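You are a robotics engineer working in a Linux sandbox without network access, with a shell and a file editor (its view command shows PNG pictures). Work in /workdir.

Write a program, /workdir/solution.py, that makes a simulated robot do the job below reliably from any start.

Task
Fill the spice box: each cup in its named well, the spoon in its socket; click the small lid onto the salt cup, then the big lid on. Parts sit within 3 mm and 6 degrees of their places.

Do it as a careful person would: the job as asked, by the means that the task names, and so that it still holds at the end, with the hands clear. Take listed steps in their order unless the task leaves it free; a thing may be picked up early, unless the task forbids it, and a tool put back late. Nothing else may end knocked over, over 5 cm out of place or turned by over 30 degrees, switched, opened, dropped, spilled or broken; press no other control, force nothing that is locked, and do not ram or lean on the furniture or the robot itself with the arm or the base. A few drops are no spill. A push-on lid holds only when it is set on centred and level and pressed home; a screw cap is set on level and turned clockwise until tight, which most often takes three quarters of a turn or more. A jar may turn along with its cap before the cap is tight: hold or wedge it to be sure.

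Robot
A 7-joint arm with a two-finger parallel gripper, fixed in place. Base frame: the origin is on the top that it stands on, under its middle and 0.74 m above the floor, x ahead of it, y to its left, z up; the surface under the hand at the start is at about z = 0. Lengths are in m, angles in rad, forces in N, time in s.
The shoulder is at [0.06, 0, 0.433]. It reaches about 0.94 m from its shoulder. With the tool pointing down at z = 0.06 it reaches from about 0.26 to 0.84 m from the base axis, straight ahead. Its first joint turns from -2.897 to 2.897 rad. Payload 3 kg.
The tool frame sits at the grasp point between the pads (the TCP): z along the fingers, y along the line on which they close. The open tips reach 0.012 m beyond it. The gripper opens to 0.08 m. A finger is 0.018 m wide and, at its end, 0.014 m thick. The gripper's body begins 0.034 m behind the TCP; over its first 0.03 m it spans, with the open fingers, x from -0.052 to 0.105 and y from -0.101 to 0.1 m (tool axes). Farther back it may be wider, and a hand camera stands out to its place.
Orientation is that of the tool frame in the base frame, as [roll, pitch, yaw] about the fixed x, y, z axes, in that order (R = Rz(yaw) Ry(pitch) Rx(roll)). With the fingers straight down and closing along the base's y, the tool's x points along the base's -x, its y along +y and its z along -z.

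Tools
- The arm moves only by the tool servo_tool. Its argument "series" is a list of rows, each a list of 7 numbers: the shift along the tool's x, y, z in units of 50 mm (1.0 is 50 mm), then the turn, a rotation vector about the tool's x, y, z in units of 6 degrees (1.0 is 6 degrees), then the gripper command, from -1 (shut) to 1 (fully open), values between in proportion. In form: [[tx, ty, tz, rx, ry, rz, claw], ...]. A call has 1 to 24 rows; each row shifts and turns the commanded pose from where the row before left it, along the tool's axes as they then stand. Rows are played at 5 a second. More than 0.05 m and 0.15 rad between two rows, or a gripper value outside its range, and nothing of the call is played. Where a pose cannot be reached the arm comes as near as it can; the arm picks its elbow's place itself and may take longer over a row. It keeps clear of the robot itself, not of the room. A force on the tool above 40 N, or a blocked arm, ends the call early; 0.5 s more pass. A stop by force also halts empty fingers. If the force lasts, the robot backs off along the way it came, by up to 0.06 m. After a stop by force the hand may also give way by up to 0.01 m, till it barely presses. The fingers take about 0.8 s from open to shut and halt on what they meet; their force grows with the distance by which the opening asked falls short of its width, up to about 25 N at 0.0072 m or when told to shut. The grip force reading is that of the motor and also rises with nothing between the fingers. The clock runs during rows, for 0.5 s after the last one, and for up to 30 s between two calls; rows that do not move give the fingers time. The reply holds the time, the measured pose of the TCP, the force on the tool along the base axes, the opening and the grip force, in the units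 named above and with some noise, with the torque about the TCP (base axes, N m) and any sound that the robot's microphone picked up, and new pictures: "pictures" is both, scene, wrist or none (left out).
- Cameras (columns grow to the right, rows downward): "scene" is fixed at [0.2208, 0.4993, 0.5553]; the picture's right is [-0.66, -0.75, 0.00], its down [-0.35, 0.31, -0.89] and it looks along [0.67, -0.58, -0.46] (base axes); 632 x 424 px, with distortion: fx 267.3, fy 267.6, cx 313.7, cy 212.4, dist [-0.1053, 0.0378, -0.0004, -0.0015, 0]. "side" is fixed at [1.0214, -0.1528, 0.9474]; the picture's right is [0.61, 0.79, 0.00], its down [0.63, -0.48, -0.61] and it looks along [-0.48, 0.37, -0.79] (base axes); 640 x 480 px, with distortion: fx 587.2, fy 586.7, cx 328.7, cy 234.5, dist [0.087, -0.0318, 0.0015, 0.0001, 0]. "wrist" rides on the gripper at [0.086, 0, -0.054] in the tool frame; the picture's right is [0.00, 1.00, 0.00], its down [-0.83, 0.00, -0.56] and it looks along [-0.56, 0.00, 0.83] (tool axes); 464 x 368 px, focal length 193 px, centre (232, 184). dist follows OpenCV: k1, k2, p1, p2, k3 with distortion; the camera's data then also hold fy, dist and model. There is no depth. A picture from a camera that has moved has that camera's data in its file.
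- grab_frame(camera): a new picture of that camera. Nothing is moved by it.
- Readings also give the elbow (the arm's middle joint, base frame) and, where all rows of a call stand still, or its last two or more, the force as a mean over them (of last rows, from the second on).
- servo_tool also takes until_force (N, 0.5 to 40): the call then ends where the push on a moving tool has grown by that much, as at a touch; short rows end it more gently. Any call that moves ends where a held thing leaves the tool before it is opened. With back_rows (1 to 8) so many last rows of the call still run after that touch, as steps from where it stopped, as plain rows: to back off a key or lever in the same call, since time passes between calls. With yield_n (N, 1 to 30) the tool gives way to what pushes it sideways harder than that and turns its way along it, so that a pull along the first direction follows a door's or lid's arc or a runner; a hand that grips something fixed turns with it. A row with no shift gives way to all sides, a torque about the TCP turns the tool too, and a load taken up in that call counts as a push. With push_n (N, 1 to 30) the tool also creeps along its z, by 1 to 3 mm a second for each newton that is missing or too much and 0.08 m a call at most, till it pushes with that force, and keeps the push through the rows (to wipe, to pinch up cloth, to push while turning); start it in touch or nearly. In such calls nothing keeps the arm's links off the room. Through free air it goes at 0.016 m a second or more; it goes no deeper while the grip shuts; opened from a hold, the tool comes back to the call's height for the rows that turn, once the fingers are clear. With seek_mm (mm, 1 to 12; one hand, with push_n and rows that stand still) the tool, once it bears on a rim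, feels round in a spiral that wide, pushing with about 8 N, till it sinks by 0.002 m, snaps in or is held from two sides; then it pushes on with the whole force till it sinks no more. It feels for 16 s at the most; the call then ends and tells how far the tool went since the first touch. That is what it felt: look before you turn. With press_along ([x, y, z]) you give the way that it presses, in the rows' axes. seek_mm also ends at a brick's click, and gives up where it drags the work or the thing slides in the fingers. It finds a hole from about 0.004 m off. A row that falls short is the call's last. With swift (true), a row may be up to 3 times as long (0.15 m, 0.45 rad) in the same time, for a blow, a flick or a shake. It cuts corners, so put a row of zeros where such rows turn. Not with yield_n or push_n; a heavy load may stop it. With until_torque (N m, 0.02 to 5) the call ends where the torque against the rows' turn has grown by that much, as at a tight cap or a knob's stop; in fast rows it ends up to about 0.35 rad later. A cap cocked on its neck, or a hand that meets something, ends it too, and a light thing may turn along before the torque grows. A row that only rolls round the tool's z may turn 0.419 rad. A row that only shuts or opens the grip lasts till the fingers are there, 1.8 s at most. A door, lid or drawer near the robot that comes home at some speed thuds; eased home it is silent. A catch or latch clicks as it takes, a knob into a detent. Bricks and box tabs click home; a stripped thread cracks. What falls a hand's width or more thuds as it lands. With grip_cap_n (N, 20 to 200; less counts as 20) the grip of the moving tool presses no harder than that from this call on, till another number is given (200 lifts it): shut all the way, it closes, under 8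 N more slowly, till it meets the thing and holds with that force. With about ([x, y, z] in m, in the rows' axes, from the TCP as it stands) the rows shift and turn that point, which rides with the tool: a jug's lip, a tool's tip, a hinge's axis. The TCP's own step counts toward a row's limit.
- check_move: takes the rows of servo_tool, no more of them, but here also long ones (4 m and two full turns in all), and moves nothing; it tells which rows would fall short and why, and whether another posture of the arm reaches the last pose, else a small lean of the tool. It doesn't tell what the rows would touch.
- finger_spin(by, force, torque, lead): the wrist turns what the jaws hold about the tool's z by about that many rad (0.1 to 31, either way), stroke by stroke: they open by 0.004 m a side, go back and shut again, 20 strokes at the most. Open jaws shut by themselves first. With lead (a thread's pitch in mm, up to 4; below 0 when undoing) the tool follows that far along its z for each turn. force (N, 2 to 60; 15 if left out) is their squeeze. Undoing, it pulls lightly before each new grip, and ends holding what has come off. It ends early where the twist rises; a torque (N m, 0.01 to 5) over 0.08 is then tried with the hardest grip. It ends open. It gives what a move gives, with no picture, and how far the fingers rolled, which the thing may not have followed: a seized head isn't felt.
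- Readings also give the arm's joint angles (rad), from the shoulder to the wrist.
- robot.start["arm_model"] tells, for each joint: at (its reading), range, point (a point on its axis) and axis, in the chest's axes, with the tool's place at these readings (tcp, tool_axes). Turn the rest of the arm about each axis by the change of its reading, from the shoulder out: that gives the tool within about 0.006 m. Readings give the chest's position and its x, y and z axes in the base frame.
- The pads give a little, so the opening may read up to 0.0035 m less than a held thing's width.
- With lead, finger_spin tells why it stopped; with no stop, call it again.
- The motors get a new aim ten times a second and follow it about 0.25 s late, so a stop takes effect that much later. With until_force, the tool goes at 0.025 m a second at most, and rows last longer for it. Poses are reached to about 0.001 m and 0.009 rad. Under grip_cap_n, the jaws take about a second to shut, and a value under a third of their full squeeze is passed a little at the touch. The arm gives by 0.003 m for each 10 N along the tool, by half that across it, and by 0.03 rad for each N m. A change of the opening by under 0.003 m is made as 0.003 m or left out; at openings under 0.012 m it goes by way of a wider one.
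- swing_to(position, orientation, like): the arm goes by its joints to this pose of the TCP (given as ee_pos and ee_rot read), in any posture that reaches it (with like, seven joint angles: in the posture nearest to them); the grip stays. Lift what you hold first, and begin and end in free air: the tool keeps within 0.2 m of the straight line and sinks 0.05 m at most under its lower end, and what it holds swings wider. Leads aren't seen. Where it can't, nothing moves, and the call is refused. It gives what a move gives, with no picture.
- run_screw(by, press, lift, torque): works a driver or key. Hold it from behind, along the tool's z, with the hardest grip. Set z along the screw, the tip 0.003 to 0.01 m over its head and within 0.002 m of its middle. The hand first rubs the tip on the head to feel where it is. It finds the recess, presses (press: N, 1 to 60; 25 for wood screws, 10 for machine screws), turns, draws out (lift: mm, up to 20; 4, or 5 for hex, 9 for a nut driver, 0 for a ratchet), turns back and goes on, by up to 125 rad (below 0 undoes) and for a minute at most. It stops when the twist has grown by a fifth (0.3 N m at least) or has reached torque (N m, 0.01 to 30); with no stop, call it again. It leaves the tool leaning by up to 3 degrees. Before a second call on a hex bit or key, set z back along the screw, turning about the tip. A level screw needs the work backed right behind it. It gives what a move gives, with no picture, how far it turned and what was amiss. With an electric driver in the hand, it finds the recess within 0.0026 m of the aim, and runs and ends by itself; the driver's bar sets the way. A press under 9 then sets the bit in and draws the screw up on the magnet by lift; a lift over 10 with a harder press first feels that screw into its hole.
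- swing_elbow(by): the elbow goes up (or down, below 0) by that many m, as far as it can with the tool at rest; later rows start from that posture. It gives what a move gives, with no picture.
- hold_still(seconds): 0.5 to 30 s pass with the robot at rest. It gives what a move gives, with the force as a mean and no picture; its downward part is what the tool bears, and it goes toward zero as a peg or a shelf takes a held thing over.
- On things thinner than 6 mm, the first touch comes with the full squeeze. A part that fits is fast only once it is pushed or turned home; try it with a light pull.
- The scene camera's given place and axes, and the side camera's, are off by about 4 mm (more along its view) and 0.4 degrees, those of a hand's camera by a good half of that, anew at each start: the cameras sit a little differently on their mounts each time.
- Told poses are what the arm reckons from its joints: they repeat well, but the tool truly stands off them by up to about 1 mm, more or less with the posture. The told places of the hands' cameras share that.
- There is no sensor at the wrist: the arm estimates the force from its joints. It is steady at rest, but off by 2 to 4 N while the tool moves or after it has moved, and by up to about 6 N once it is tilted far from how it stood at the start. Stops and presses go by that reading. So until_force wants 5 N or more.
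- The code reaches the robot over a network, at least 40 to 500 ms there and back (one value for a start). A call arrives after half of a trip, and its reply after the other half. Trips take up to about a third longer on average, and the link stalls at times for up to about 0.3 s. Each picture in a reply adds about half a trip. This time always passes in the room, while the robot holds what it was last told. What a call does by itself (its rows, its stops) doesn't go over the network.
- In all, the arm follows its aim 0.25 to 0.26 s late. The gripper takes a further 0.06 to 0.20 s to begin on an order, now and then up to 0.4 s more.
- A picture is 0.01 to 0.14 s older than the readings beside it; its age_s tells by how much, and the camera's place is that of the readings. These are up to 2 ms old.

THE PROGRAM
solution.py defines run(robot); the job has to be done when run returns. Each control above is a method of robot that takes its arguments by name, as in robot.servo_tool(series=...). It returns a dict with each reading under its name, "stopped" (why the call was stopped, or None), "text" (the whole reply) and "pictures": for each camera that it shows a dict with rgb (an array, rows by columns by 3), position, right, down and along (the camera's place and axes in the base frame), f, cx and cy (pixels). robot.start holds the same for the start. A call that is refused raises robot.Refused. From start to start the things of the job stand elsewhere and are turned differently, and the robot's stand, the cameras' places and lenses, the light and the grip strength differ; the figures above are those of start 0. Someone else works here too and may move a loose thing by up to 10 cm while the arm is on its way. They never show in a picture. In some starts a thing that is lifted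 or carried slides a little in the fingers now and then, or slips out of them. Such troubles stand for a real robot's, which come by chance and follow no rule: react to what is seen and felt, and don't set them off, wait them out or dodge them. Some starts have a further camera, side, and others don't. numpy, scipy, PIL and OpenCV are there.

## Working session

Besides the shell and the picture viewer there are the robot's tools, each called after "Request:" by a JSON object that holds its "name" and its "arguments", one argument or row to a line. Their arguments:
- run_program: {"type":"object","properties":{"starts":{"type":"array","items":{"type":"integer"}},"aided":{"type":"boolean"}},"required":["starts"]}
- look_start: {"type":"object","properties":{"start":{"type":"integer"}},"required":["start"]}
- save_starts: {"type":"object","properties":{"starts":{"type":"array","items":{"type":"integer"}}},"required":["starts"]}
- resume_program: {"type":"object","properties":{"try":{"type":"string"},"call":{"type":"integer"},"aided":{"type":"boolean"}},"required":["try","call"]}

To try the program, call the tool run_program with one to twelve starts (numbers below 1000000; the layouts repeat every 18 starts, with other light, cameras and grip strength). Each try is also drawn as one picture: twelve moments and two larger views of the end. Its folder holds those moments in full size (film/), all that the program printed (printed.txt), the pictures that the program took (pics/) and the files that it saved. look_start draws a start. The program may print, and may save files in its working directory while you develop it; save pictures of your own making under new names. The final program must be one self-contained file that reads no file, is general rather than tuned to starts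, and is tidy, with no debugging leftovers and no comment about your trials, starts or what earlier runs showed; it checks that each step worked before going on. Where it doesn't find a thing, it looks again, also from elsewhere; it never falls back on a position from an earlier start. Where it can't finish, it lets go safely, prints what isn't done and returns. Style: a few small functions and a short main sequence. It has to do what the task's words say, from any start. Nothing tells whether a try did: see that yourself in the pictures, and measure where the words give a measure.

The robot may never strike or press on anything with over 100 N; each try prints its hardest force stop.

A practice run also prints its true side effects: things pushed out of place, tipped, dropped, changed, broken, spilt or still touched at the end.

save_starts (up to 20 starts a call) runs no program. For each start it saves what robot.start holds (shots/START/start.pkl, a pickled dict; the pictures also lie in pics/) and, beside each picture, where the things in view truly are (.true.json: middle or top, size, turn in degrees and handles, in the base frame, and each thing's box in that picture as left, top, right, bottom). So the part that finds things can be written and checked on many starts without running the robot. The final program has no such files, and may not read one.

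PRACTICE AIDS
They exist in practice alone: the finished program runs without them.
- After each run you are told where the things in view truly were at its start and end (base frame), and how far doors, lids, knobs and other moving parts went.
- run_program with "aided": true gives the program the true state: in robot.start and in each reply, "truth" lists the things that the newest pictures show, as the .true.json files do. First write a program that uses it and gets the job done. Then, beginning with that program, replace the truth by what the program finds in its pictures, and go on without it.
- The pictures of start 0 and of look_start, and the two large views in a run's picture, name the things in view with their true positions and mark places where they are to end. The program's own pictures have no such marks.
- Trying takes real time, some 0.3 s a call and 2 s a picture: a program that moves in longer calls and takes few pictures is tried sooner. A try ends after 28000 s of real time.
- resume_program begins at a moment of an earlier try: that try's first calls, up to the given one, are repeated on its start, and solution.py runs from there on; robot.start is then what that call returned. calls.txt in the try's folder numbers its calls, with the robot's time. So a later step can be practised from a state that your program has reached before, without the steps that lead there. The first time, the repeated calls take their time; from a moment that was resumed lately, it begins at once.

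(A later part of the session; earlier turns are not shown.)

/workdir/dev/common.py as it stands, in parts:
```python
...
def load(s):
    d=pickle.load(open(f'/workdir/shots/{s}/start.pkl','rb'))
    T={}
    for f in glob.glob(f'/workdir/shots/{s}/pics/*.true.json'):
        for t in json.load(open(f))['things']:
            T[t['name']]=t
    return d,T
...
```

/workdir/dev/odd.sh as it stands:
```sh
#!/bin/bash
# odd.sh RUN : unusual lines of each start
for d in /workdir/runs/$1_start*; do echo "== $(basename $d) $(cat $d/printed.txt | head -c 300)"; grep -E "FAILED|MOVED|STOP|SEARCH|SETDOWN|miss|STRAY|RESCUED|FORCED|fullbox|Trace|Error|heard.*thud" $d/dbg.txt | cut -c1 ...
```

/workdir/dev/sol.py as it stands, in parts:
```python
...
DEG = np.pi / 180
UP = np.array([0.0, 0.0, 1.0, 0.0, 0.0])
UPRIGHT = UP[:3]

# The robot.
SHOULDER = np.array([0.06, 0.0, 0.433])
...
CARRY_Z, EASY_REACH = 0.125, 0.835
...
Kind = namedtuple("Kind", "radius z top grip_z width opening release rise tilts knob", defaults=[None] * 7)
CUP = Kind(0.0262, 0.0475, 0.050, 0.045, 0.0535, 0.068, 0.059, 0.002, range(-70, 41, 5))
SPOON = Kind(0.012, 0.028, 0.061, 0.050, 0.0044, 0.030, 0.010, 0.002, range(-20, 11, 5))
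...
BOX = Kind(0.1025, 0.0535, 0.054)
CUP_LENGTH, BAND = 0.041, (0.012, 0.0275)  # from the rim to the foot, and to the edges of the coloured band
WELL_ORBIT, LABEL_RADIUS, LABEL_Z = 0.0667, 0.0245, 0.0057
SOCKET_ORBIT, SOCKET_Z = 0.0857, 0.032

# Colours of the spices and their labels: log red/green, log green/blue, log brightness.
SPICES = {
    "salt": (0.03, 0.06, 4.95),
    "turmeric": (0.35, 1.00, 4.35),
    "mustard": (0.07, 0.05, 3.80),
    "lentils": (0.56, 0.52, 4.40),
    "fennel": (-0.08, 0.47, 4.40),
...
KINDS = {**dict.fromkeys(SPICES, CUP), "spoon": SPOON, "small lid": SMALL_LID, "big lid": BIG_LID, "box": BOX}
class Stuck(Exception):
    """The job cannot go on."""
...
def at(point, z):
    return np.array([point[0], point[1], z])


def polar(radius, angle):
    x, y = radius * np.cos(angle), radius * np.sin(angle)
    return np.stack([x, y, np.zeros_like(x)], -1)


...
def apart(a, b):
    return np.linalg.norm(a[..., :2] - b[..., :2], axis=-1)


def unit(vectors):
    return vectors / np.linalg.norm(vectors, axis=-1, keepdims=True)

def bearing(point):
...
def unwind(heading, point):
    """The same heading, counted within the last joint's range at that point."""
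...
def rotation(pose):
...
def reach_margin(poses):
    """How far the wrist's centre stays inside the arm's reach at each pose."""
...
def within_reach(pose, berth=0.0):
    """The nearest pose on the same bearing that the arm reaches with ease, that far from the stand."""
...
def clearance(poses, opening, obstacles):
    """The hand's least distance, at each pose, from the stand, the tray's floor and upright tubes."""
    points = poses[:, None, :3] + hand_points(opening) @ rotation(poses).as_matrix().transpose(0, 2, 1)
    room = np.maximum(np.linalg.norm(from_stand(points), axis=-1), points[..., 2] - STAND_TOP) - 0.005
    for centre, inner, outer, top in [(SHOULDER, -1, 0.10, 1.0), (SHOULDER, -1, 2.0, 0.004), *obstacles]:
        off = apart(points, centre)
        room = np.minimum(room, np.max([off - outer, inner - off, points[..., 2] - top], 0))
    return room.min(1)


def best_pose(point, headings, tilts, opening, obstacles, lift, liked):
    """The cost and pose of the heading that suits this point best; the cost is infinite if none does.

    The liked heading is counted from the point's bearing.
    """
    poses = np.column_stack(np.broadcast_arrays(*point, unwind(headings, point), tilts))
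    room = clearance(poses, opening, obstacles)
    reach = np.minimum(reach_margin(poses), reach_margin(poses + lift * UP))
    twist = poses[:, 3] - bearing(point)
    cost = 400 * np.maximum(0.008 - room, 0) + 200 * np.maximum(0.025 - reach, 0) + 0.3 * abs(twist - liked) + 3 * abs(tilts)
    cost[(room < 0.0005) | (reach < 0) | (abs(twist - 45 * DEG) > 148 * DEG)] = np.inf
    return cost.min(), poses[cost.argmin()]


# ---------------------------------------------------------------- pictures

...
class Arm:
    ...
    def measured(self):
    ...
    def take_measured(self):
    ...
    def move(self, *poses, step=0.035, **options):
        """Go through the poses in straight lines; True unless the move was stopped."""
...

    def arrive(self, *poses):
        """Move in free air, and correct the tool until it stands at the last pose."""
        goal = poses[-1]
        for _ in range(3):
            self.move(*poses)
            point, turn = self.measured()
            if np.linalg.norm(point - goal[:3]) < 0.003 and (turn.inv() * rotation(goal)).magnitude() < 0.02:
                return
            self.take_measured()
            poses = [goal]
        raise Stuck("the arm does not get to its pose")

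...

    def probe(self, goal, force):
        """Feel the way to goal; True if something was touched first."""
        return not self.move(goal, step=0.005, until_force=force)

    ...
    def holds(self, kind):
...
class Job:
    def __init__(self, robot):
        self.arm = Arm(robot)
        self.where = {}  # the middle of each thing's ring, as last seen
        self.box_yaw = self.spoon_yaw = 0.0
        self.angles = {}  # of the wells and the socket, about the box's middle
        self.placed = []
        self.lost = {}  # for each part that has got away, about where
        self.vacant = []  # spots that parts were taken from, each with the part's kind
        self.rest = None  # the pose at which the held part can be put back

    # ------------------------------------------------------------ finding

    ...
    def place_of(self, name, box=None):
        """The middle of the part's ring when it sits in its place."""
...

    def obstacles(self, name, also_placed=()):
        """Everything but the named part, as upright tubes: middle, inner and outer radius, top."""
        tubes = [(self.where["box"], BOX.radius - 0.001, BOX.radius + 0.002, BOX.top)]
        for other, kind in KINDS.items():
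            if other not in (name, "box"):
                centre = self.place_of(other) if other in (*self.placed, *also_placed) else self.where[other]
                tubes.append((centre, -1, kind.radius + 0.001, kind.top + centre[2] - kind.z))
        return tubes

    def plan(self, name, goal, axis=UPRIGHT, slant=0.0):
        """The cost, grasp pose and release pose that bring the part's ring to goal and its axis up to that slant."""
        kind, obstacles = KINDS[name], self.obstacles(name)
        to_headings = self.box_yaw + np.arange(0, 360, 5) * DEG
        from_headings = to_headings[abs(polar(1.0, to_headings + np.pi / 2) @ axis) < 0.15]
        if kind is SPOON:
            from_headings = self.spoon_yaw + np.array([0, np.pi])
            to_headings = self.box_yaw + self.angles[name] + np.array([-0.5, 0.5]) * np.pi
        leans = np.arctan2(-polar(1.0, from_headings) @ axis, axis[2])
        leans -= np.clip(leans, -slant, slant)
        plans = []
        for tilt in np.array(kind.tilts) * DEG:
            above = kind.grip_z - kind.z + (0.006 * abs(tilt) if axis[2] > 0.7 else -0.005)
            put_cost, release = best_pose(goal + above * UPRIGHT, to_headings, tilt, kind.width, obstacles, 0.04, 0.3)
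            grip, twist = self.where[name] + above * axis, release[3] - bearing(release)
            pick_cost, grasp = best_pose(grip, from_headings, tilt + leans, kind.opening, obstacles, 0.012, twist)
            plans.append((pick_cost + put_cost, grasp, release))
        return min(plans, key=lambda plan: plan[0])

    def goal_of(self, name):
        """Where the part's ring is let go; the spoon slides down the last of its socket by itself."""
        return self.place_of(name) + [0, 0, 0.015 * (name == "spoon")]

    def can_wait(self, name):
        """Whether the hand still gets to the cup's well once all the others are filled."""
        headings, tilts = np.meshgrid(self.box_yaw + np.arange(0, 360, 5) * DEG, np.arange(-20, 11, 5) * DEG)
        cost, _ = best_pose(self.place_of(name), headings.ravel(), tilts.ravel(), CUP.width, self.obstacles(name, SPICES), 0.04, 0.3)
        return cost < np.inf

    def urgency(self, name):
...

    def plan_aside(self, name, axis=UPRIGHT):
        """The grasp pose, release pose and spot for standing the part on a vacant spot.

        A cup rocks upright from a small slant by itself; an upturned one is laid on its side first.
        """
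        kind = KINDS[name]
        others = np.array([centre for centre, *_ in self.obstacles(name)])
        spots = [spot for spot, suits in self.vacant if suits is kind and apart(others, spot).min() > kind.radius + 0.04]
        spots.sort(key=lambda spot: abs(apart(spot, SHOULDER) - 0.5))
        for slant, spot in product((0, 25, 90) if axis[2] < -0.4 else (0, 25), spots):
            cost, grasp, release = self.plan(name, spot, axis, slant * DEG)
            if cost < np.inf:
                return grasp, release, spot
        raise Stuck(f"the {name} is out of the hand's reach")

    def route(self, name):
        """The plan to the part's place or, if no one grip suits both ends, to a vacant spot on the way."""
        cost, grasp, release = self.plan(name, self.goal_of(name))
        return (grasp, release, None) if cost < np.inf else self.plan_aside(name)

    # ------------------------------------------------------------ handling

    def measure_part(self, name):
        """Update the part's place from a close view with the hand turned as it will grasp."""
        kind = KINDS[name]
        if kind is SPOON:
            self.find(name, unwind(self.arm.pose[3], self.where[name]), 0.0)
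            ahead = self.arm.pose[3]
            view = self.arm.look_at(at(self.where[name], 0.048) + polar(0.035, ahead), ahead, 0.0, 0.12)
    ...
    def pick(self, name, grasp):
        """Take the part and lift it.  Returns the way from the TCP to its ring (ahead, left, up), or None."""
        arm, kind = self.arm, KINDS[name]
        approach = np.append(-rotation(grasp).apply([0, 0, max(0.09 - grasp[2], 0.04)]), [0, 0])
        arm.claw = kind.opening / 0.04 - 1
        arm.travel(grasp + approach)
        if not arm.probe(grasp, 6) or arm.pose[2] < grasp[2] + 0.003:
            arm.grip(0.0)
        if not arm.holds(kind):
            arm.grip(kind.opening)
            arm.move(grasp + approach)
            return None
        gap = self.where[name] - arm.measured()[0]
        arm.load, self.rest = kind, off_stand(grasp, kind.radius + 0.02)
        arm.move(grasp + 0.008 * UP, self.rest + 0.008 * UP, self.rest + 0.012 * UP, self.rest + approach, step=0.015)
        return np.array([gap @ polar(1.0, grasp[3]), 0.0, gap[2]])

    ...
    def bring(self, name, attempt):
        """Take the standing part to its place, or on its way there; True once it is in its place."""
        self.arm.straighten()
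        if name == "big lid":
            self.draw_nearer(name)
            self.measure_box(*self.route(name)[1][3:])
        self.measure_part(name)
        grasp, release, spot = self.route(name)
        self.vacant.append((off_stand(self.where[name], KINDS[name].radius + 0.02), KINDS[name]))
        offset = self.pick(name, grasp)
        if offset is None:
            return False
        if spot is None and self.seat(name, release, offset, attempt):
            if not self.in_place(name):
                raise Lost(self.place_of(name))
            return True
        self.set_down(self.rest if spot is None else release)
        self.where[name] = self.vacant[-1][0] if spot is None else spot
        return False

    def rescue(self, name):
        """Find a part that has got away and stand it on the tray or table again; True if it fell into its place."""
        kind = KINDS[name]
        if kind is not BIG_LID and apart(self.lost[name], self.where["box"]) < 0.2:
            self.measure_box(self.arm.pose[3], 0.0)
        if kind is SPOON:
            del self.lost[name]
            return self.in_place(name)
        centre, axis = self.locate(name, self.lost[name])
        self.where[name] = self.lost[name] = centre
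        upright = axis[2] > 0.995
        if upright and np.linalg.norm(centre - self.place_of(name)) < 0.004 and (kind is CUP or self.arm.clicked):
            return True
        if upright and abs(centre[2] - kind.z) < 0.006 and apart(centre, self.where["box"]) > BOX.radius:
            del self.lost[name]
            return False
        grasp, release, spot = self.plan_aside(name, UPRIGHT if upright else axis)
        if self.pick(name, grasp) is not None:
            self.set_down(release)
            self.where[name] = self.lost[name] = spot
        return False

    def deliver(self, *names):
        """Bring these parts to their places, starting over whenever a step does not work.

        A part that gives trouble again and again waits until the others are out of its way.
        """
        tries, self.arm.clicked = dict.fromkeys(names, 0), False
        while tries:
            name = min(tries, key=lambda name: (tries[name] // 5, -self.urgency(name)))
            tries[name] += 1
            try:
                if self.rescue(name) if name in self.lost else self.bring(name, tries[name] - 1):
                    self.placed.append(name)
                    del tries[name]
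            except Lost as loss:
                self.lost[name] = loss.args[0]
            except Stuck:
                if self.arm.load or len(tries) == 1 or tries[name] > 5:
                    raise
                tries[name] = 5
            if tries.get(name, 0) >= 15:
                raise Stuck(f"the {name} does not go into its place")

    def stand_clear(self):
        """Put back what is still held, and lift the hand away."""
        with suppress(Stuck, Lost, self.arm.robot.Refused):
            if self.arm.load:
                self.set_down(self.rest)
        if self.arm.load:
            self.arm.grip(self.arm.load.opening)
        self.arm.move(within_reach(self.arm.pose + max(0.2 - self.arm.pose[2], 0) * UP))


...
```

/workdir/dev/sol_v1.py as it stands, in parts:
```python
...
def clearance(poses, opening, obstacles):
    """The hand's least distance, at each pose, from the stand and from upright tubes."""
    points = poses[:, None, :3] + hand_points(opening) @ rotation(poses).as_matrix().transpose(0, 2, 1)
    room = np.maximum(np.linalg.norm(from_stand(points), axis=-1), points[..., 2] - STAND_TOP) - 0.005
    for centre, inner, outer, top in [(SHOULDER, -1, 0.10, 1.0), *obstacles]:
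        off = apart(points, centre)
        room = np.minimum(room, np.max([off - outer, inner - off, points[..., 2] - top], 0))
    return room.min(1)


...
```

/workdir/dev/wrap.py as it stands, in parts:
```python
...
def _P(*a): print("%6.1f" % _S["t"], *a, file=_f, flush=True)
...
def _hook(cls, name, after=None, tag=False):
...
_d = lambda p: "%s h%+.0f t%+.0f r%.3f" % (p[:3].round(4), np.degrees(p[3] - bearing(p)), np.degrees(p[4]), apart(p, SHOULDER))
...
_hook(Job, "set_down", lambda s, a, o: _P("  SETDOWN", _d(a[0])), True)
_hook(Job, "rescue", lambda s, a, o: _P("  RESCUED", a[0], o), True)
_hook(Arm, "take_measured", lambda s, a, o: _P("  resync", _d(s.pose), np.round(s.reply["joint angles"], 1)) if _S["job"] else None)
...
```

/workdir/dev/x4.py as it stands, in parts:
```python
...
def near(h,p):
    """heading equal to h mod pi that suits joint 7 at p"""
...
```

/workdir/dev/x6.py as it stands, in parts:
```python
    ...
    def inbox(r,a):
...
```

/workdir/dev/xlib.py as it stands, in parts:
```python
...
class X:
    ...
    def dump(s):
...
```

View /workdir/viz/a.png

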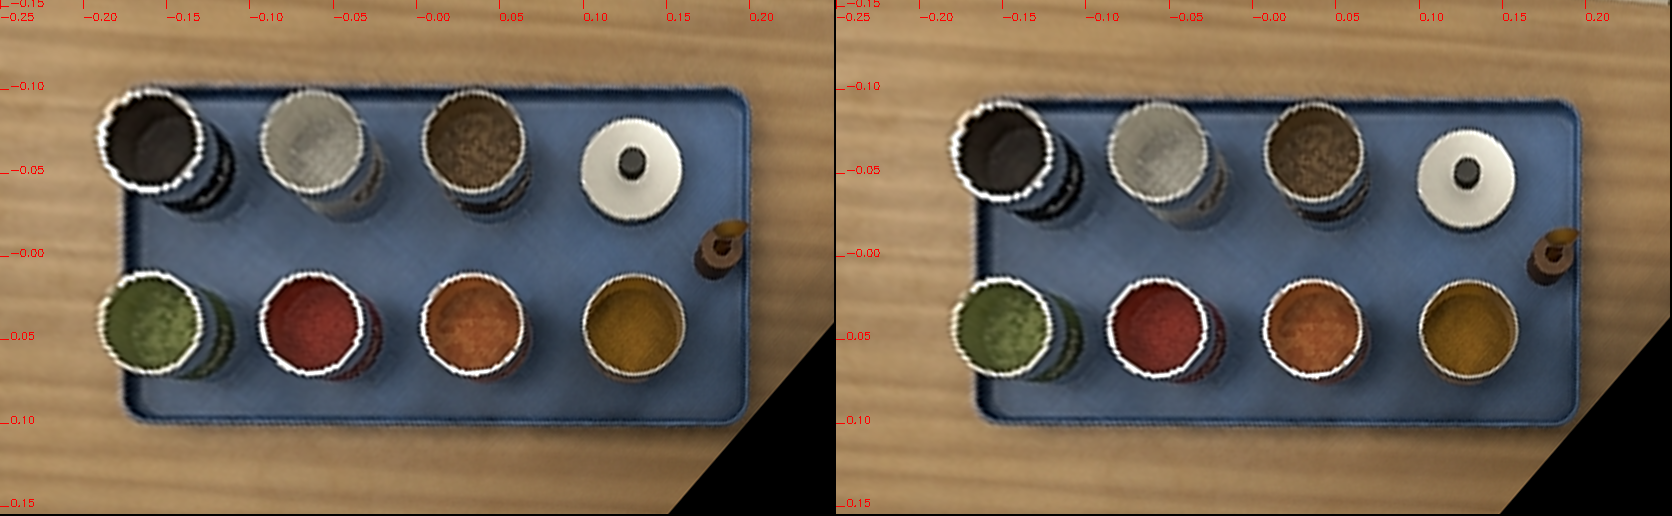

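```bash
cd /workdir/dev; cat > drops.py <<'E'
from common import load
import numpy as np, types, pickle, mujoco, sys
from sol import *
N = {**{n: n + " cup" for n in SPICES}, "spoon": "spice spoon", "box": "spice box", "small lid": "small lid", "big lid": "big lid"}
ANG=dict(turmeric=0,mustard=60,lentils=120,fennel=180,chilli=240,cumin=300,spoon=90)
def ringxml(c,r,t,z0,z1,n):
    s=''
    for a in np.arange(n)*2*np.pi/n:
        s+=f'<geom type="box" size="{t/2} {np.pi*(r+t/2)/n} {(z1-z0)/2}" pos="{c[0]+r*np.cos(a)} {c[1]+r*np.sin(a)} {(z0+z1)/2}" euler="0 0 {a}"/>'
    return s
def tray_of(T):
    yaw=T['salt cup']['yaw']*DEG; c=np.mean([T[n+' cup']['centre'] for n in SPICES]+[T['small lid']['centre']],0)
    u=polar(1.0,yaw)
    if (np.array(T['spice spoon']['centre'])-c)@u<0: u=-u
    return at(c,0)+0.015*u,yaw
def model(j,T,name):
    c,yaw=tray_of(T); b=j.where['box']
    x=f'<mujoco><compiler angle="radian"/><option timestep="0.001" cone="elliptic"/><default><geom friction="0.6 0.005 0.0005" condim="6" solref="0.006 1"/></default><worldbody><geom type="plane" size="2 2 .1"/>'
    x+=f'<body pos="{c[0]} {c[1]} 0" euler="0 0 {yaw}"><geom type="box" size=".182 .097 .002" pos="0 0 .002"/>'
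    for s in (-1,1): x+=f'<geom type="box" size=".182 .002 .009" pos="0 {s*.095} .009"/><geom type="box" size=".002 .097 .009" pos="{s*.18} 0 .009"/>'
    x+='</body>'+ringxml(b,0.1025,0.003,0,0.054,36)+f'<geom type="cylinder" size=".102 .003" pos="{b[0]} {b[1]} .003"/>'
    x+=f'<geom type="box" size=".1735 .1725 .05" pos="-.0235 .0475 .05"/>'
    for n in SPICES: x+=ringxml(j.place_of(n),0.030,0.003,0.006,0.016,14)
    p=j.place_of('spoon'); x+=f'<geom type="cylinder" size=".007 .013" pos="{p[0]} {p[1]} .019"/>'
    p=j.where['spoon']; x+=f'<geom type="cylinder" size=".011 .012" pos="{p[0]} {p[1]} .016"/><geom type="cylinder" size=".005 .016" pos="{p[0]} {p[1]} .044"/>'
    p=j.where['small lid']; x+=f'<geom type="cylinder" size=".03 .005" pos="{p[0]} {p[1]} .009"/><geom type="cylinder" size=".007 .006" pos="{p[0]} {p[1]} .02"/>'
    p=j.where['big lid']; x+=f'<geom type="cylinder" size=".107 .012" pos="{p[0]} {p[1]} .012"/><geom type="cylinder" size=".015 .012" pos="{p[0]} {p[1]} .036"/>'
    for n in SPICES:
        if n!=name: p=j.where[n]; x+=f'<geom type="cylinder" size=".027 .022" pos="{p[0]} {p[1]} {p[2]-.0215}"/>'
    x+='<body><freejoint/><geom type="cylinder" size=".027 .022" mass="0.06"/></body></worldbody></mujoco>'
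    return mujoco.MjModel.from_xml_string(x)
def fresh(s):
    d,T=load(s); j=Job(types.SimpleNamespace(start=d))
    j.where={n:at(T[N[n]]['centre'],KINDS[n].z) for n in KINDS}; j.box_yaw=T['spice box']['yaw']*DEG; j.spoon_yaw=T['spice spoon']['yaw']*DEG
    j.angles={n:a*DEG for n,a in ANG.items()}
    return j,T
if __name__=='__main__':
  Z=float(sys.argv[1]); rng=np.random.default_rng(0); out=[]
  for s in range(18):
    j,T=fresh(s)
    for k in range(7):
        n=max([n for n in SPICES if n not in j.placed],key=j.urgency); a,b=j.where[n],j.place_of(n)
        j.vacant.append((a,CUP)); m=model(j,T,n); D=mujoco.MjData(m)
        P=lambda f: at(SHOULDER,Z-0.019)+polar((1-f)*apart(a,SHOULDER)+f*apart(b,SHOULDER),(1-f)*bearing(a)+f*bearing(b))
        for i in range(8):
            f=rng.random(); mujoco.mj_resetData(m,D); D.qpos[:3]=P(f); D.qpos[3:]=np.roll(Rotation.from_rotvec(rng.normal(0,0.05,3)).as_quat(),1)
            D.qvel[:3]=unit(P(f+0.01)-P(f))*rng.uniform(0.05,0.17)
            for _ in range(2500): mujoco.mj_step(m,D)
            ax=Rotation.from_quat(np.roll(D.qpos[3:],-1)).apply([0,0,1])
            out.append(dict(s=s,name=n,mid=D.qpos[:3].copy(),axis=ax,where=dict(j.where),placed=list(j.placed),vacant=list(j.vacant),f=f))
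        j.placed.append(n); j.where[n]=b
  pickle.dump(out,open('drops_%s.pkl'%sys.argv[1],'wb'))
  lean=np.array([np.degrees(np.arccos(np.clip(o['axis'][2],-1,1))) for o in out]); inbox=np.array([apart(o['mid'],o['where']['box'])<0.1 for o in out])
  print(Z,'n',len(out),'in box %.2f'%inbox.mean())
  for nm,sel in (('box',inbox),('out',~inbox)): print(nm,np.histogram(lean[sel],[0,5,25,50,75,105,135,181])[0])
E
(time python3 drops.py 0.125) 2>&1 | head -5 & python3 drops.py 0.107; wait
```

```text
0.107 n 1008 in box 0.25
box [117  38  10  26  49   5   4]
out [347 125  76  29 167   1  14]
0.125 n 1008 in box 0.26
box [113  46   7  21  52   4  15]
out [344  90  77  25 197   2  15]

real	3m25.229s
```

```bash
cd /workdir/dev; cat > cov.py <<'E'
from drops import *
import time,collections
from multiprocessing import Pool
O=pickle.load(open('drops_0.125.pkl','rb'))
for o in O: o['lean']=np.degrees(np.arccos(np.clip(o['axis'][2],-1,1))); o['inbox']=apart(o['mid'],o['where']['box'])<0.1
J={}
def job(o):
    if o['s'] not in J: J[o['s']]=fresh(o['s'])
    j=J[o['s']][0]; j.where=dict(o['where']); j.placed=list(o['placed']); j.vacant=list(o['vacant']); j.where[o['name']]=o['mid']+0.0215*o['axis']; return j
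def cls(o): return ('box' if o['inbox'] else 'out', int(np.digitize(o['lean'],[5.7,25,50,75,105,135])))
def grasps(o,opening,slide=(0,),tol=0.15,ends=False):
    j=job(o); ob=j.obstacles(o['name']); ax=o['axis']; H=np.arange(0,360,5)*DEG
    dot=abs(polar(1.0,H+np.pi/2)@ax); H=H[dot>0.985] if ends else H[dot<tol]
    if not len(H): return []
    h,t=np.meshgrid(H,np.arange(-70,41,5)*DEG); ok=[]
    for d in slide:
        p=o['mid']+np.array(d[0])*ax+d[1]*UPRIGHT
        c,_=best_pose(p,h.ravel(),t.ravel(),opening,ob,0.012,0.3); ok.append(c<np.inf)
    return any(ok)
def one(o):
    j=job(o)
    try: j.plan_aside(o['name'],o['axis']); a=1
    except Stuck: a=0
    base=[(0.014,0)]; more=[(0.014,0),(0,0.006),(-0.014,0.006),(0.014,0.006)]
    g=[grasps(o,0.068,base),grasps(o,0.068,more),grasps(o,0.062,more),grasps(o,0.062,more,0.3)]
    return [a,*g,g[2] or bool(grasps(o,0.054,[(0,0.012)],ends=True))]
if __name__=='__main__':
    S=[o for o in O if o['lean']>5.7]
    with Pool(2) as p: R=p.map(one,S)
    R=np.array(R,float); C=[cls(o) for o in S]
    for c in sorted(set(C)): m=np.array([x==c for x in C]); print(c,m.sum(),R[m].mean(0).round(2))
    print(R.mean(0))
E
time python3 cov.py
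```

```text
('box', 1) 45 [0.   0.76 0.87 0.96 0.98 0.96]
('box', 2) 7 [0.   0.86 1.   1.   1.   1.  ]
('box', 3) 21 [0.   0.71 0.86 0.86 0.95 0.86]
('box', 4) 52 [0.   0.6  0.77 0.81 0.83 0.85]
('box', 5) 4 [0. 1. 1. 1. 1. 1.]
('box', 6) 15 [0.   0.53 0.8  0.87 1.   0.87]
('out', 1) 81 [0.   0.95 0.96 0.95 1.   0.95]
('out', 2) 77 [0.   0.84 0.91 0.92 1.   0.92]
('out', 3) 25 [0.   0.76 1.   0.96 1.   0.96]
('out', 4) 197 [0.   0.85 0.91 0.92 0.95 0.97]
('out', 5) 2 [0.  0.5 1.  1.  1.  1. ]
('out', 6) 15 [0.   0.07 1.   1.   1.   1.  ]
[0.     0.7911 0.9057 0.9205 0.963  0.9409]
real	2m1.748s
user	3m50.084s
sys	0m6.215s
```

```bash
cd /workdir/dev; cp sol.py sol_v3.py; python3 - <<'E'
s=open('sol.py').read()
def rep(a,b):
    global s
    assert s.count(a)==1,(s.count(a),a); s=s.replace(a,b)
rep('''    """The hand's least distance, at each pose, from the stand, the tray's floor and upright tubes."""''','''    """The hand's least distance, at each pose, from the robot and from upright tubes."""''')
rep('''[(SHOULDER, -1, 0.10, 1.0), (SHOULDER, -1, 2.0, 0.004), *obstacles]''','''[(SHOULDER, -1, 0.10, 1.0), *obstacles]''')
rep(s[s.index('def best_pose('):s.index('# ---------------------------------------------------------------- pictures')],'''def rate_poses(point, headings, tilts, opening, obstacles, lift, liked=0.3):
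    """The costs and poses of all these headings and tilts at point; a cost is infinite where the hand cannot go.

    The liked heading is counted from the point's bearing.
    """
    poses = np.array([[*point, heading, tilt] for heading, tilt in product(unwind(headings, point), tilts)])
    room = clearance(poses, opening, obstacles)
    reach = np.minimum(reach_margin(poses), reach_margin(poses + lift * UP))
    twist = poses[:, 3] - bearing(point)
    costs = 400 * np.maximum(0.008 - room, 0) + 200 * np.maximum(0.025 - reach, 0) + 0.3 * abs(twist - liked) + 3 * abs(poses[:, 4])
    costs[(room < 0.0005) | (reach < 0) | (abs(twist - 45 * DEG) > 148 * DEG)] = np.inf
    return costs, poses


def best_pose(*question):
    costs, poses = rate_poses(*question)
    return costs.min(), poses[costs.argmin()]


''')
rep(s[s.index('    def obstacles(self'):s.index('    def goal_of(')],'''    def obstacles(self, name, also_placed=()):
        """The tray, the box and the other parts as upright tubes: middle, inner and outer radius, top."""
        tubes = [(SHOULDER, -1, 2.0, TRAY_RIM if name in SPICES else TRAY_FLOOR)]
        tubes.append((self.where["box"], BOX.radius - 0.001, BOX.radius + 0.002, BOX.top))
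        for other, kind in KINDS.items():
            if other not in (name, "box"):
                centre = self.place_of(other) if other in (*self.placed, *also_placed) else self.where[other]
                tubes.append((centre, -1, kind.radius + 0.001, kind.top + centre[2] - kind.z))
        return tubes

    def plan(self, name, goal):
        """The cost, grasp pose and release pose that bring the standing part's ring to goal."""
        kind, obstacles = KINDS[name], self.obstacles(name)
        from_headings = to_headings = self.box_yaw + HEADINGS
        if kind is SPOON:
            from_headings = self.spoon_yaw + np.array([0, np.pi])
            to_headings = self.box_yaw + self.angles[name] + np.array([-0.5, 0.5]) * np.pi
        plans = []
        for tilt in np.array(kind.tilts) * DEG:
            above = (kind.grip_z - kind.z + 0.006 * abs(tilt)) * UPRIGHT
            put_cost, release = best_pose(goal + above, to_headings, [tilt], kind.width, obstacles, 0.04)
            twist = release[3] - bearing(release)
            pick_cost, grasp = best_pose(self.where[name] + above, from_headings, [tilt], kind.opening, obstacles, 0.012, twist)
            plans.append((pick_cost + put_cost, grasp, release))
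        return min(plans, key=lambda plan: plan[0])

''')
rep('''        headings, tilts = np.meshgrid(self.box_yaw + np.arange(0, 360, 5) * DEG, np.arange(-20, 11, 5) * DEG)
        cost, _ = best_pose(self.place_of(name), headings.ravel(), tilts.ravel(), CUP.width, self.obstacles(name, SPICES), 0.04, 0.3)
        return cost < np.inf
''','''        obstacles, tilts = self.obstacles(name, SPICES), np.arange(-20, 11, 5) * DEG
        return best_pose(self.place_of(name), self.box_yaw + HEADINGS, tilts, CUP.width, obstacles, 0.04)[0] < np.inf
''')
rep(s[s.index('    def plan_aside('):s.index('    def route(')],'''    def free_spots(self, name):
        """The spots that parts like this were taken from and that nothing else has come near."""
        others = np.array([centre for centre, *_ in self.obstacles(name)])
        return [spot for spot, kind in self.vacant if kind is KINDS[name] and apart(others, spot).min() > kind.radius + 0.04]

    def plan_aside(self, name, axis):
        """The grasp pose, release pose and free spot that bring the part as near to standing there as can be.

        A cup rocks upright from a small slant by itself; an upturned one is laid on its side first.
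        """
        kind, obstacles, tilts = KINDS[name], self.obstacles(name), np.array(KINDS[name].tilts) * DEG
        plans = [(np.inf,)]
        for shift in (-0.005, -0.02, -0.036) if kind is CUP else (kind.grip_z - kind.z - 0.002,):
            grip = self.where[name] + shift * axis + 0.004 * UPRIGHT
            picks, grasps = rate_poses(grip, HEADINGS, tilts, kind.opening, obstacles, 0.012)
            skews = abs(polar(1.0, grasps[:, 3] + np.pi / 2) @ axis)
            picks += np.where(skews < 0.3, 15 * skews, np.inf) + 100 * max(-shift * axis[2], 0)
            level_tilts = grasps[:, 4] + np.arctan2(polar(1.0, grasps[:, 3]) @ axis, axis[2])
            for spot in self.free_spots(name):
                puts, releases = rate_poses(at(spot, max(kind.z + shift + 0.004, 0.028)), HEADINGS, tilts, kind.width, obstacles, 0.04)
                slants = np.arccos(np.cos(level_tilts[:, None] - releases[:, 4])) / DEG
                costs = picks[:, None] + puts + np.interp(slants, [0, 25, 37, 40, 110, 120], [0, 1.5, 5, 25, 25, 50])
                pick, put = np.unravel_index(costs.argmin(), costs.shape)
                plans.append((costs.min(), grasps[pick], releases[put], spot, slants[pick, put]))
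        cost, *plan = min(plans, key=lambda plan: plan[0])
        if cost == np.inf:
            raise Stuck(f"the {name} is out of the hand's reach")
        return plan

''')
rep('''UPRIGHT = UP[:3]
''','''UPRIGHT = UP[:3]
HEADINGS = np.arange(0, 360, 5) * DEG
''')
rep('''SOCKET_ORBIT, SOCKET_Z = 0.0857, 0.032
''','''SOCKET_ORBIT, SOCKET_Z = 0.0857, 0.032
TRAY_FLOOR, TRAY_RIM = 0.004, 0.016
''')
open('sol.py','w').write(s)
E
cat > cov.py <<'E'
from drops import *
import time,collections
from multiprocessing import Pool
O=pickle.load(open('drops_0.125.pkl','rb'))
for o in O: o['lean']=np.degrees(np.arccos(np.clip(o['axis'][2],-1,1))); o['inbox']=apart(o['mid'],o['where']['box'])<0.1
J={}
def job(o):
    if o['s'] not in J: J[o['s']]=fresh(o['s'])
    j=J[o['s']][0]; j.where=dict(o['where']); j.placed=list(o['placed']); j.vacant=[(p,CUP) for p,_ in o['vacant']]; j.where[o['name']]=o['mid']+0.0215*o['axis']; return j
def cls(o): return ('box' if o['inbox'] else 'out', int(np.digitize(o['lean'],[5.7,25,50,75,105,135])))
def one(o):
    j=job(o); n=o['name']; ax=o['axis']; log=[]; waited=False
    def wait():
        for m in SPICES:
            if m!=n and m not in j.placed: j.vacant.append((j.where[m],CUP)); j.placed.append(m)
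    for step in range(5):
        try: g,r,spot,sl=j.plan_aside(n,ax)
        except Stuck:
            if waited: return 0,log+['none']
            waited=True; wait(); log.append('wait'); continue
        log.append('%+.0f>%+.0f s%.0f'%(g[4]/DEG,r[4]/DEG,sl))
        if sl<40: return 1,log
        ax=(rotation(r)*rotation(g).inv()).apply(ax)
        if sl<50: return 1,log
        ax=unit(at(ax,0)) if sl<129 else -UPRIGHT
        j.where[n]=at(spot,0.031 if sl<129 else 0.026)+0.0215*ax
        if not waited: waited=True; wait()
    return 0,log
if __name__=='__main__':
    S=[o for o in O if o['lean']>5.7][::int(sys.argv[1])]
    with Pool(2) as p: R=p.map(one,S)
    C=[cls(o) for o in S]; pickle.dump((S,R),open('cov.pkl','wb'))
    for c in sorted(set(C)):
        r=[x for x,k in zip(R,C) if k==c]; print(c,len(r),'ok %.2f'%np.mean([x[0] for x in r]),'steps %.2f'%np.mean([len(x[1]) for x in r]),[x[1] for x in r[:3]])
    print(np.mean([x[0] for x in R])); print([(o['s'],round(o['lean']),o['inbox'],x[1]) for o,x in zip(S,R) if not x[0]][:14])
E
export OMP_NUM_THREADS=1 OPENBLAS_NUM_THREADS=1; time python3 cov.py 4
```

```text
('box', 1) 9 ok 1.00 steps 1.00 [['+0>+10 s3'], ['+0>+10 s3'], ['+0>-15 s1']]
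('box', 2) 1 ok 1.00 steps 1.00 [['+5>+30 s5']]
('box', 3) 10 ok 0.80 steps 1.20 [['-20>+25 s18'], ['-25>+30 s20'], ['-20>+30 s24']]
('box', 4) 16 ok 0.56 steps 1.44 [['wait', 'none'], ['wait', 'none'], ['-25>+30 s35']]
('box', 6) 8 ok 0.62 steps 2.38 [['+0>+0 s180', '+0>+0 s180', '+0>+0 s180', '+0>+0 s180', '+0>+0 s180'], ['wait', 'none'], ['+10>-45 s110', '-5>-60 s35']]
('out', 1) 20 ok 1.00 steps 1.00 [['-5>+0 s4'], ['+0>-10 s2'], ['+10>+0 s4']]
('out', 2) 14 ok 1.00 steps 1.00 [['-25>+0 s1'], ['-10>-45 s9'], ['+15>-10 s2']]
('out', 3) 7 ok 1.00 steps 1.00 [['+30>-30 s3'], ['+30>-40 s4'], ['+20>-30 s2']]
('out', 4) 46 ok 0.98 steps 1.24 [['wait', 'none'], ['+0>+0 s90', '-35>+30 s25'], ['+15>-50 s25']]
('out', 6) 5 ok 0.00 steps 2.00 [['wait', 'none'], ['wait', 'none'], ['wait', 'none']]
0.8676470588235294
[(0, 90, np.False_, ['wait', 'none']), (0, 180, np.True_, ['+0>+0 s180', '+0>+0 s180', '+0>+0 s180', '+0>+0 s180', '+0>+0 s180']), (0, 94, np.True_, ['wait', 'none']), (1, 157, np.True_, ['wait', 'none']), (2, 90, np.True_, ['wait', 'none']), (4, 180, np.False_, ['wait', 'none']), (5, 180, np.False_, ['wait', 'none']), (7, 180, np.False_, ['wait', 'none']), (8, 86, np.True_, ['wait', 'none']), (8, 74, np.True_, ['wait', 'none']), (11, 180, np.False_, ['wait', 'none']), (11, 90, np.True_, ['wait', 'none']), (13, 180, np.False_, ['wait', 'none']), (13, 151, np.True_, ['wait', 'none'])]
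real	4m31.608s
user	8m4.669s
sys	0m9.316s
```

```bash
cd /workdir/dev; cat > cov2.py <<'E'
from cov import *
S,R=pickle.load(open('cov.pkl','rb'))
for o,x in zip(S,R):
    if x[0]: continue
    j=job(o); b=o['where']['box']; rel=o['mid']-b; rad=unit(at(rel,0))
    best=[]
    for shift in (-0.005,-0.02,-0.036):
        g=j.where[o['name']]+shift*o['axis']+0.004*UPRIGHT
        P=np.array([[*g,h,t] for h in unwind(HEADINGS,g) for t in np.arange(-70,41,5)*DEG]); sk=abs(polar(1.0,P[:,3]+np.pi/2)@o['axis'])
        room=clearance(P,0.068,j.obstacles(o['name'])); ok=(sk<0.3)&(reach_margin(P)>0)
        best.append(room[ok].max()*1000 if ok.any() else -99)
    print(o['s'],o['name'],len(o['placed']),'lean %.0f'%o['lean'],o['mid'].round(3),'r %.2f'%apart(o['mid'],SHOULDER),'rbox %.3f'%apart(o['mid'],b),'axis.radial %.2f'%(o['axis']@rad),np.round(best,1),x[1][:2])
E
python3 cov2.py
```

```text
0 lentils 1 lean 90 [0.181 0.228 0.027] r 0.26 rbox 0.376 axis.radial 0.12 [-5.  -3.7  0.3] ['wait', 'none']
0 salt 3 lean 180 [0.554 0.296 0.038] r 0.58 rbox 0.016 axis.radial 0.00 [-2.5 12.5 16.5] ['+0>+0 s180', '+0>+0 s180']
0 mustard 5 lean 94 [0.507 0.232 0.036] r 0.50 rbox 0.066 axis.radial -0.06 [-2.8 -8.2 -3.6] ['wait', 'none']
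1 cumin 2 lean 157 [0.278 0.499 0.037] r 0.54 rbox 0.003 axis.radial 0.39 [-2.3 -3.1  4.7] ['wait', 'none']
2 mustard 5 lean 90 [0.494 0.247 0.036] r 0.50 rbox 0.067 axis.radial 0.70 [-9.4 -3.2 -2.4] ['wait', 'none']
4 cumin 2 lean 180 [0.472 0.044 0.022] r 0.41 rbox 0.335 axis.radial -0.00 [-18.5  -3.5  12.5] ['wait', 'none']
5 cumin 2 lean 180 [0.433 0.392 0.022] r 0.54 rbox 0.211 axis.radial -0.00 [-18.5  -3.5  12.5] ['wait', 'none']
7 cumin 2 lean 180 [ 0.308 -0.459  0.022] r 0.52 rbox 0.282 axis.radial -0.00 [-18.5  -3.5  12.5] ['wait', 'none']
8 mustard 5 lean 86 [0.55  0.206 0.036] r 0.53 rbox 0.067 axis.radial 0.95 [ 0.1 -0.4 -9. ] ['wait', 'none']
8 fennel 6 lean 74 [0.517 0.103 0.038] r 0.47 rbox 0.060 axis.radial -0.90 [-4.8 -6.8  1.1] ['wait', 'none']
11 cumin 2 lean 180 [0.566 0.106 0.022] r 0.52 rbox 0.211 axis.radial -0.00 [-18.5  -3.5  12.5] ['wait', 'none']
11 mustard 5 lean 90 [0.479 0.263 0.036] r 0.49 rbox 0.067 axis.radial 0.82 [-3.7 -7.4 -2.2] ['wait', 'none']
13 turmeric 0 lean 180 [0.44  0.224 0.022] r 0.44 rbox 0.134 axis.radial -0.00 [-18.5  -3.5  12.5] ['wait', 'none']
13 chilli 3 lean 151 [0.329 0.302 0.038] r 0.40 rbox 0.007 axis.radial 0.49 [-4.6 -4.2  0.9] ['wait', 'none']
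14 mustard 5 lean 77 [ 0.493 -0.256  0.037] r 0.50 rbox 0.065 axis.radial -0.88 [-3.  -8.  -2.1] ['wait', 'none']
14 fennel 6 lean 79 [ 0.492 -0.254  0.037] r 0.50 rbox 0.066 axis.radial -0.98 [-10.1  -4.6   1.5] ['wait', 'none']
15 fennel 6 lean 67 [0.259 0.433 0.04 ] r 0.48 rbox 0.059 axis.radial -0.86 [-4.  -6.2  0.1] ['wait', 'none']
17 fennel 6 lean 91 [ 0.206 -0.476  0.036] r 0.50 rbox 0.067 axis.radial -1.00 [-11.2  -2.5   1.3] ['wait', 'none']
```

```bash
cd /workdir/dev; python3 - <<'E'
s=open('sol.py').read()
def rep(a,b):
    global s
    assert s.count(a)==1,(s.count(a),a); s=s.replace(a,b)
rep("0.0535, 0.068, 0.059","0.0535, 0.064, 0.059")
rep("shift * axis + 0.004 * UPRIGHT","shift * axis + 0.005 * UPRIGHT")
rep("max(kind.z + shift + 0.004, 0.028)","max(kind.z + shift + 0.005, 0.033)")
rep("[0, 25, 37, 40, 110, 120]","[0, 25, 37, 40, 115, 120]")
rep("(kind.grip_z - kind.z - 0.002,)","(kind.grip_z - kind.z - 0.004,)")
open('sol.py','w').write(s)
E
export OMP_NUM_THREADS=1 OPENBLAS_NUM_THREADS=1; time python3 cov.py 4 | cut -c1-200| head -11; python3 cov2.py
```

```text
('box', 1) 9 ok 1.00 steps 1.00 [['+0>+10 s3'], ['+0>+10 s3'], ['+0>-15 s1']]
('box', 2) 1 ok 1.00 steps 1.00 [['+0>+30 s0']]
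('box', 3) 10 ok 1.00 steps 1.10 [['-20>+25 s18'], ['-25>+30 s20'], ['-20>+30 s24']]
('box', 4) 16 ok 0.75 steps 1.44 [['wait', 'none'], ['wait', 'none'], ['-25>+30 s35']]
('box', 6) 8 ok 1.00 steps 2.00 [['+20>-45 s115', '+10>-55 s25'], ['-30>+15 s112', '+5>-55 s30'], ['+5>-45 s115', '-5>-60 s35']]
('out', 1) 20 ok 1.00 steps 1.00 [['-5>+0 s4'], ['+0>-10 s2'], ['+10>+0 s4']]
('out', 2) 14 ok 1.00 steps 1.00 [['-25>+0 s1'], ['-10>-45 s9'], ['+15>-10 s2']]
('out', 3) 7 ok 1.00 steps 1.00 [['+30>-30 s3'], ['+30>-40 s4'], ['+20>-30 s2']]
('out', 4) 46 ok 1.00 steps 1.07 [['-25>+0 s115', '+10>-55 s25'], ['-35>+30 s25'], ['+10>-55 s25']]
('out', 6) 5 ok 1.00 steps 2.00 [['+20>-45 s115', '+10>-55 s25'], ['-45>+20 s115', '+5>-55 s30'], ['-45>+20 s115', '+5>-55 s30']]
0.9705882352941176
0 mustard 5 lean 94 [0.507 0.232 0.036] r 0.50 rbox 0.066 axis.radial -0.06 [-2.8 -8.2 -3.6] ['wait', 'none']
2 mustard 5 lean 90 [0.494 0.247 0.036] r 0.50 rbox 0.067 axis.radial 0.70 [-9.4 -3.2 -2.4] ['wait', 'none']
11 mustard 5 lean 90 [0.479 0.263 0.036] r 0.49 rbox 0.067 axis.radial 0.82 [-3.7 -7.4 -2.2] ['wait', 'none']
14 mustard 5 lean 77 [ 0.493 -0.256  0.037] r 0.50 rbox 0.065 axis.radial -0.88 [-3.  -8.  -2.1] ['wait', 'none']
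real	3m55.158s
user	7m13.166s
sys	0m8.125s
```

```bash
cd /workdir/dev; python3 - <<'E'
s=open('sol.py').read()
def rep(a,b):
    global s
    assert s.count(a)==1,(s.count(a),a); s=s.replace(a,b)
rep(s[s.index('    def arrive(self'):s.index('    def probe(self')],'''    def arrive(self, goal):
        """Rise, swing round the base at a height and radius that are free, and go to goal; True if the tool gets there."""
        berth = self.load.radius + 0.015 if self.load else 0.0
        start, end = (within_reach(pose + max(CARRY_Z - pose[2], 0) * UP) for pose in (self.pose, goal))
        ends = np.array([[apart(pose, SHOULDER), bearing(pose), *pose[2:]] for pose in (start, end)])
        count = int(max(np.linalg.norm(end[:3] - start[:3]) / 0.03, np.linalg.norm(end[3:] - start[3:]) / 0.12)) + 2
        arc = [np.array([*at(SHOULDER, z) + polar(r, angle), *rest]) for r, angle, z, *rest in np.linspace(*ends, count)]
        for way in (arc, [], []):
            self.move(*(within_reach(pose, berth) for pose in way), goal)
            point, turn = self.measured()
            if np.linalg.norm(point - goal[:3]) < 0.003 and (turn.inv() * rotation(goal)).magnitude() < 0.02:
                return True
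            self.take_measured()
        return False

    def straighten(self, tilt=0.0):
        """Swing the elbow and the wrist back into line, high over the table."""
        ahead = bearing(self.pose)
        pose = np.array([*at(SHOULDER, 0.25) + polar(0.48, ahead), ahead, tilt])
        self.arrive(pose)
        with suppress(self.robot.Refused):
            like = [ahead, 0.2, 0.0, 2.3, 0.0, 0.6 + tilt, 0.0]
            self.reply = self.robot.swing_to(position=pose[:3].tolist(), orientation=rotation(pose).as_euler("xyz").tolist(), like=like)
            self.take_measured()

    def travel(self, goal):
        """Go to goal through free air, if need be from a straightened posture."""
        if not self.arrive(goal):
            self.straighten(goal[4])
            if not self.arrive(goal):
                raise Stuck("the arm does not get to its pose")

''')
rep(s[s.index('    def free_spots('):s.index('    # ------------------------------------------------------------ handling')],'''    def free_spots(self, name):
        """The spots that parts like this were taken from and that nothing else has come near."""
        others = np.array([centre for centre, *_ in self.obstacles(name)])
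        return [spot for spot, kind in self.vacant if kind is KINDS[name] and apart(others, spot).min() > kind.radius + 0.04]

    def plan_righting(self, name, axis, shift, spot):
        """The cost, grasp pose, release pose, spot and slant left for a grip that far along the axis from the ring.

        A cup rocks upright from a small slant by itself; an upturned one is laid on its side first.
        """
        kind, obstacles, tilts = KINDS[name], self.obstacles(name), np.array(KINDS[name].tilts) * DEG
        picks, grasps = rate_poses(self.where[name] + shift * axis + 0.005 * UPRIGHT, HEADINGS, tilts, kind.opening, obstacles, 0.012)
        puts, releases = rate_poses(at(spot, max(kind.z + shift + 0.005, 0.033)), HEADINGS, tilts, kind.width, obstacles, 0.04)
        skews = abs(polar(1.0, grasps[:, 3] + np.pi / 2) @ axis)
        in_hand = grasps[:, 4] + np.arctan2(polar(1.0, grasps[:, 3]) @ axis, axis[2])
        clears_palm = (shift + CUP_LENGTH / 2) * np.cos(in_hand) > -0.002
        picks += np.where((skews < 0.3) & clears_palm, 15 * skews + 100 * max(-shift * axis[2], 0), np.inf)
        slants = np.arccos(np.cos(in_hand[:, None] - releases[:, 4])) / DEG
        costs = picks[:, None] + puts + np.interp(slants, [0, 25, 37, 40, 115, 120], [0, 1.5, 5, 25, 28, 50])
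        pick, put = np.unravel_index(costs.argmin(), costs.shape)
        return costs.min() + 5 * abs(apart(spot, SHOULDER) - 0.5), grasps[pick], releases[put], spot, slants[pick, put]

    def plan_aside(self, name, axis, spots):
        """The grasp pose, release pose and spot that best stand the part up; a missed grip gives way to another."""
        kind, plans = KINDS[name], []
        for shift in (-0.005, -0.02, -0.036) if kind is CUP else (kind.grip_z - kind.z - 0.004,):
            plans += sorted((self.plan_righting(name, axis, shift, spot) for spot in spots), key=lambda plan: plan[0])[:1]
        plans = sorted((plan for plan in plans if plan[0] < np.inf), key=lambda plan: plan[0])
        if not plans:
            raise Stuck(f"the {name} is out of the hand's reach")
        _, grasp, release, spot, slant = plans[self.misses % len(plans)]
        if slant > max(40, np.arccos(axis[2]) / DEG - 30) and apart(spot, grasp) < 0.04:
            raise Stuck(f"there is no room to stand the {name} up")
        return grasp, release, spot

    def route(self, name):
        """The plan to the part's place or, if no one grip suits both ends, to a free spot on the way."""
        cost, grasp, release = self.plan(name, self.goal_of(name))
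        if cost < np.inf:
            return grasp, release, None
        spots = [spot for spot in self.free_spots(name) if name in SPICES and apart(spot, self.where[name]) > 0.03]
        return self.plan_aside(name, UPRIGHT, spots)

''')
rep('''        self.rest = None  # the pose at which the held part can be put back
''','''        self.rest = None  # the pose at which the held part can be put back
        self.misses = 0  # grips that have failed in a row
''')
rep('''        approach = np.append(-rotation(grasp).apply([0, 0, max(0.09 - grasp[2], 0.04)]), [0, 0])
''','''        approach = max(0.09 - grasp[2], 0.04) * UP
        if reach_margin((grasp + approach)[None])[0] < 0.01:
            approach[:3] = -rotation(grasp).apply(approach[:3])
''')
rep('''        if not arm.holds(kind):
            arm.grip(kind.opening)
''','''        self.misses = 0 if arm.holds(kind) else self.misses + 1
        if self.misses:
            arm.grip(kind.opening)
''')
rep('''        self.arm.straighten()
        if name == "big lid":''','''        if name == "big lid":''')
rep("self.plan_aside(name, UPRIGHT if upright else axis)","self.plan_aside(name, UPRIGHT if upright else axis, self.free_spots(name))")
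rep(s[s.index('            try:\n                if self.rescue'):s.index('    def stand_clear')],'''            try:
                if abs(self.arm.reply["joint angles"][2]) > 1.2:
                    self.arm.straighten()
                if self.rescue(name) if name in self.lost else self.bring(name, tries[name] - 1):
                    self.placed.append(name)
                    del tries[name]
            except Lost as loss:
                self.lost[name] = loss.args[0]
            except Stuck:
                if self.arm.load or tries[name] > 10:
                    raise
                tries[name] += 5 - tries[name] % 5
            if tries.get(name, 0) > 15:
                raise Stuck(f"the {name} does not go into its place")

''')
open('sol.py','w').write(s)
w=open('wrap.py').read()
w=w.replace('''_hook(Job, "rescue",''','''_hook(Arm, "straighten", lambda s, a, o: _P("  STRAIGHT", np.round(s.reply["joint angles"], 1)))
_hook(Job, "plan_aside", lambda s, a, o: _P("  ASIDE", _d(o[0]), "->", _d(o[1])))
_si = Stuck.__init__
def _stuck(self, *a): _si(self, *a); _P("  STUCK", *a)
Stuck.__init__ = _stuck
_hook(Job, "rescue",''')
open('wrap.py','w').write(w)
c=open('cov.py').read()
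c=c.replace("g,r,spot,sl=j.plan_aside(n,ax)","g,r,spot=j.plan_aside(n,ax,j.free_spots(n)); sl=np.degrees(np.arccos(min(1,(rotation(r)*rotation(g).inv()).apply(ax)[2])))").replace("        if not waited: waited=True; wait()\n    return","    return")
open('cov.py','w').write(c)
E
sed -i 's/STRAY|RESCUED/STRAY|STUCK|STRAIGHT|ASIDE|RESCUED/' odd.sh
export OMP_NUM_THREADS=1 OPENBLAS_NUM_THREADS=1; time python3 cov.py 7 | cut -c1-260; python3 t3.py | grep -E "STAGE|reach|room" | cut -c1-200
```

```text
('box', 1) 7 ok 1.00 steps 1.00 [['+0>+10 s4'], ['+10>-10 s8'], ['+5>-5 s12']]
('box', 2) 1 ok 1.00 steps 1.00 [['-5>-20 s19']]
('box', 3) 1 ok 1.00 steps 1.00 [['+30>-30 s11']]
('box', 4) 9 ok 0.78 steps 1.33 [['wait', 'none'], ['-55>+15 s20'], ['+20>-45 s16']]
('box', 5) 1 ok 1.00 steps 2.00 [['-10>+0 s110', '+5>-55 s30']]
('box', 6) 3 ok 1.00 steps 2.00 [['-15>+20 s113', '+5>-55 s30'], ['+5>-45 s114', '+10>-55 s25'], ['+0>-45 s110', '+5>-55 s30']]
('out', 1) 9 ok 1.00 steps 1.00 [['+0>-15 s0'], ['+5>-10 s2'], ['+10>-5 s2']]
('out', 2) 15 ok 1.00 steps 1.00 [['+0>-20 s17'], ['-25>+0 s1'], ['-25>+0 s2']]
('out', 3) 4 ok 1.00 steps 1.00 [['+20>-15 s20'], ['+5>-45 s23'], ['+30>-15 s14']]
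('out', 4) 28 ok 0.96 steps 1.11 [['wait', 'none'], ['+5>-55 s30'], ['+10>-55 s25']]
0.9615384615384616
[(0, 90, np.False_, ['wait', 'none']), (0, 94, np.True_, ['wait', 'none']), (17, 103, np.True_, ['wait', 'none'])]
2 18.5 tur 0.0 | len 0.3 | cum 0.4 | sal 0.0 | chi 3.0 | mus 4.1 | fen inf | STAGE | fen 2.2
6 17.7 tur 0.0 | len 0.3 | cum 0.4 | sal 0.0 | chi 2.9 | mus 4.1 | fen inf | STAGE | fen 2.2
9 17.4 tur 0.0 | len 0.3 | cum 0.3 | sal 0.0 | chi 3.2 | mus 3.4 | fen inf | STAGE | fen 2.3
11 16.9 tur 0.0 | len 0.3 | cum 0.5 | sal 0.1 | chi 2.9 | mus 4.1 | fen inf | STAGE | fen 2.2
real	2m46.185s
user	5m12.462s
sys	0m11.637s
```

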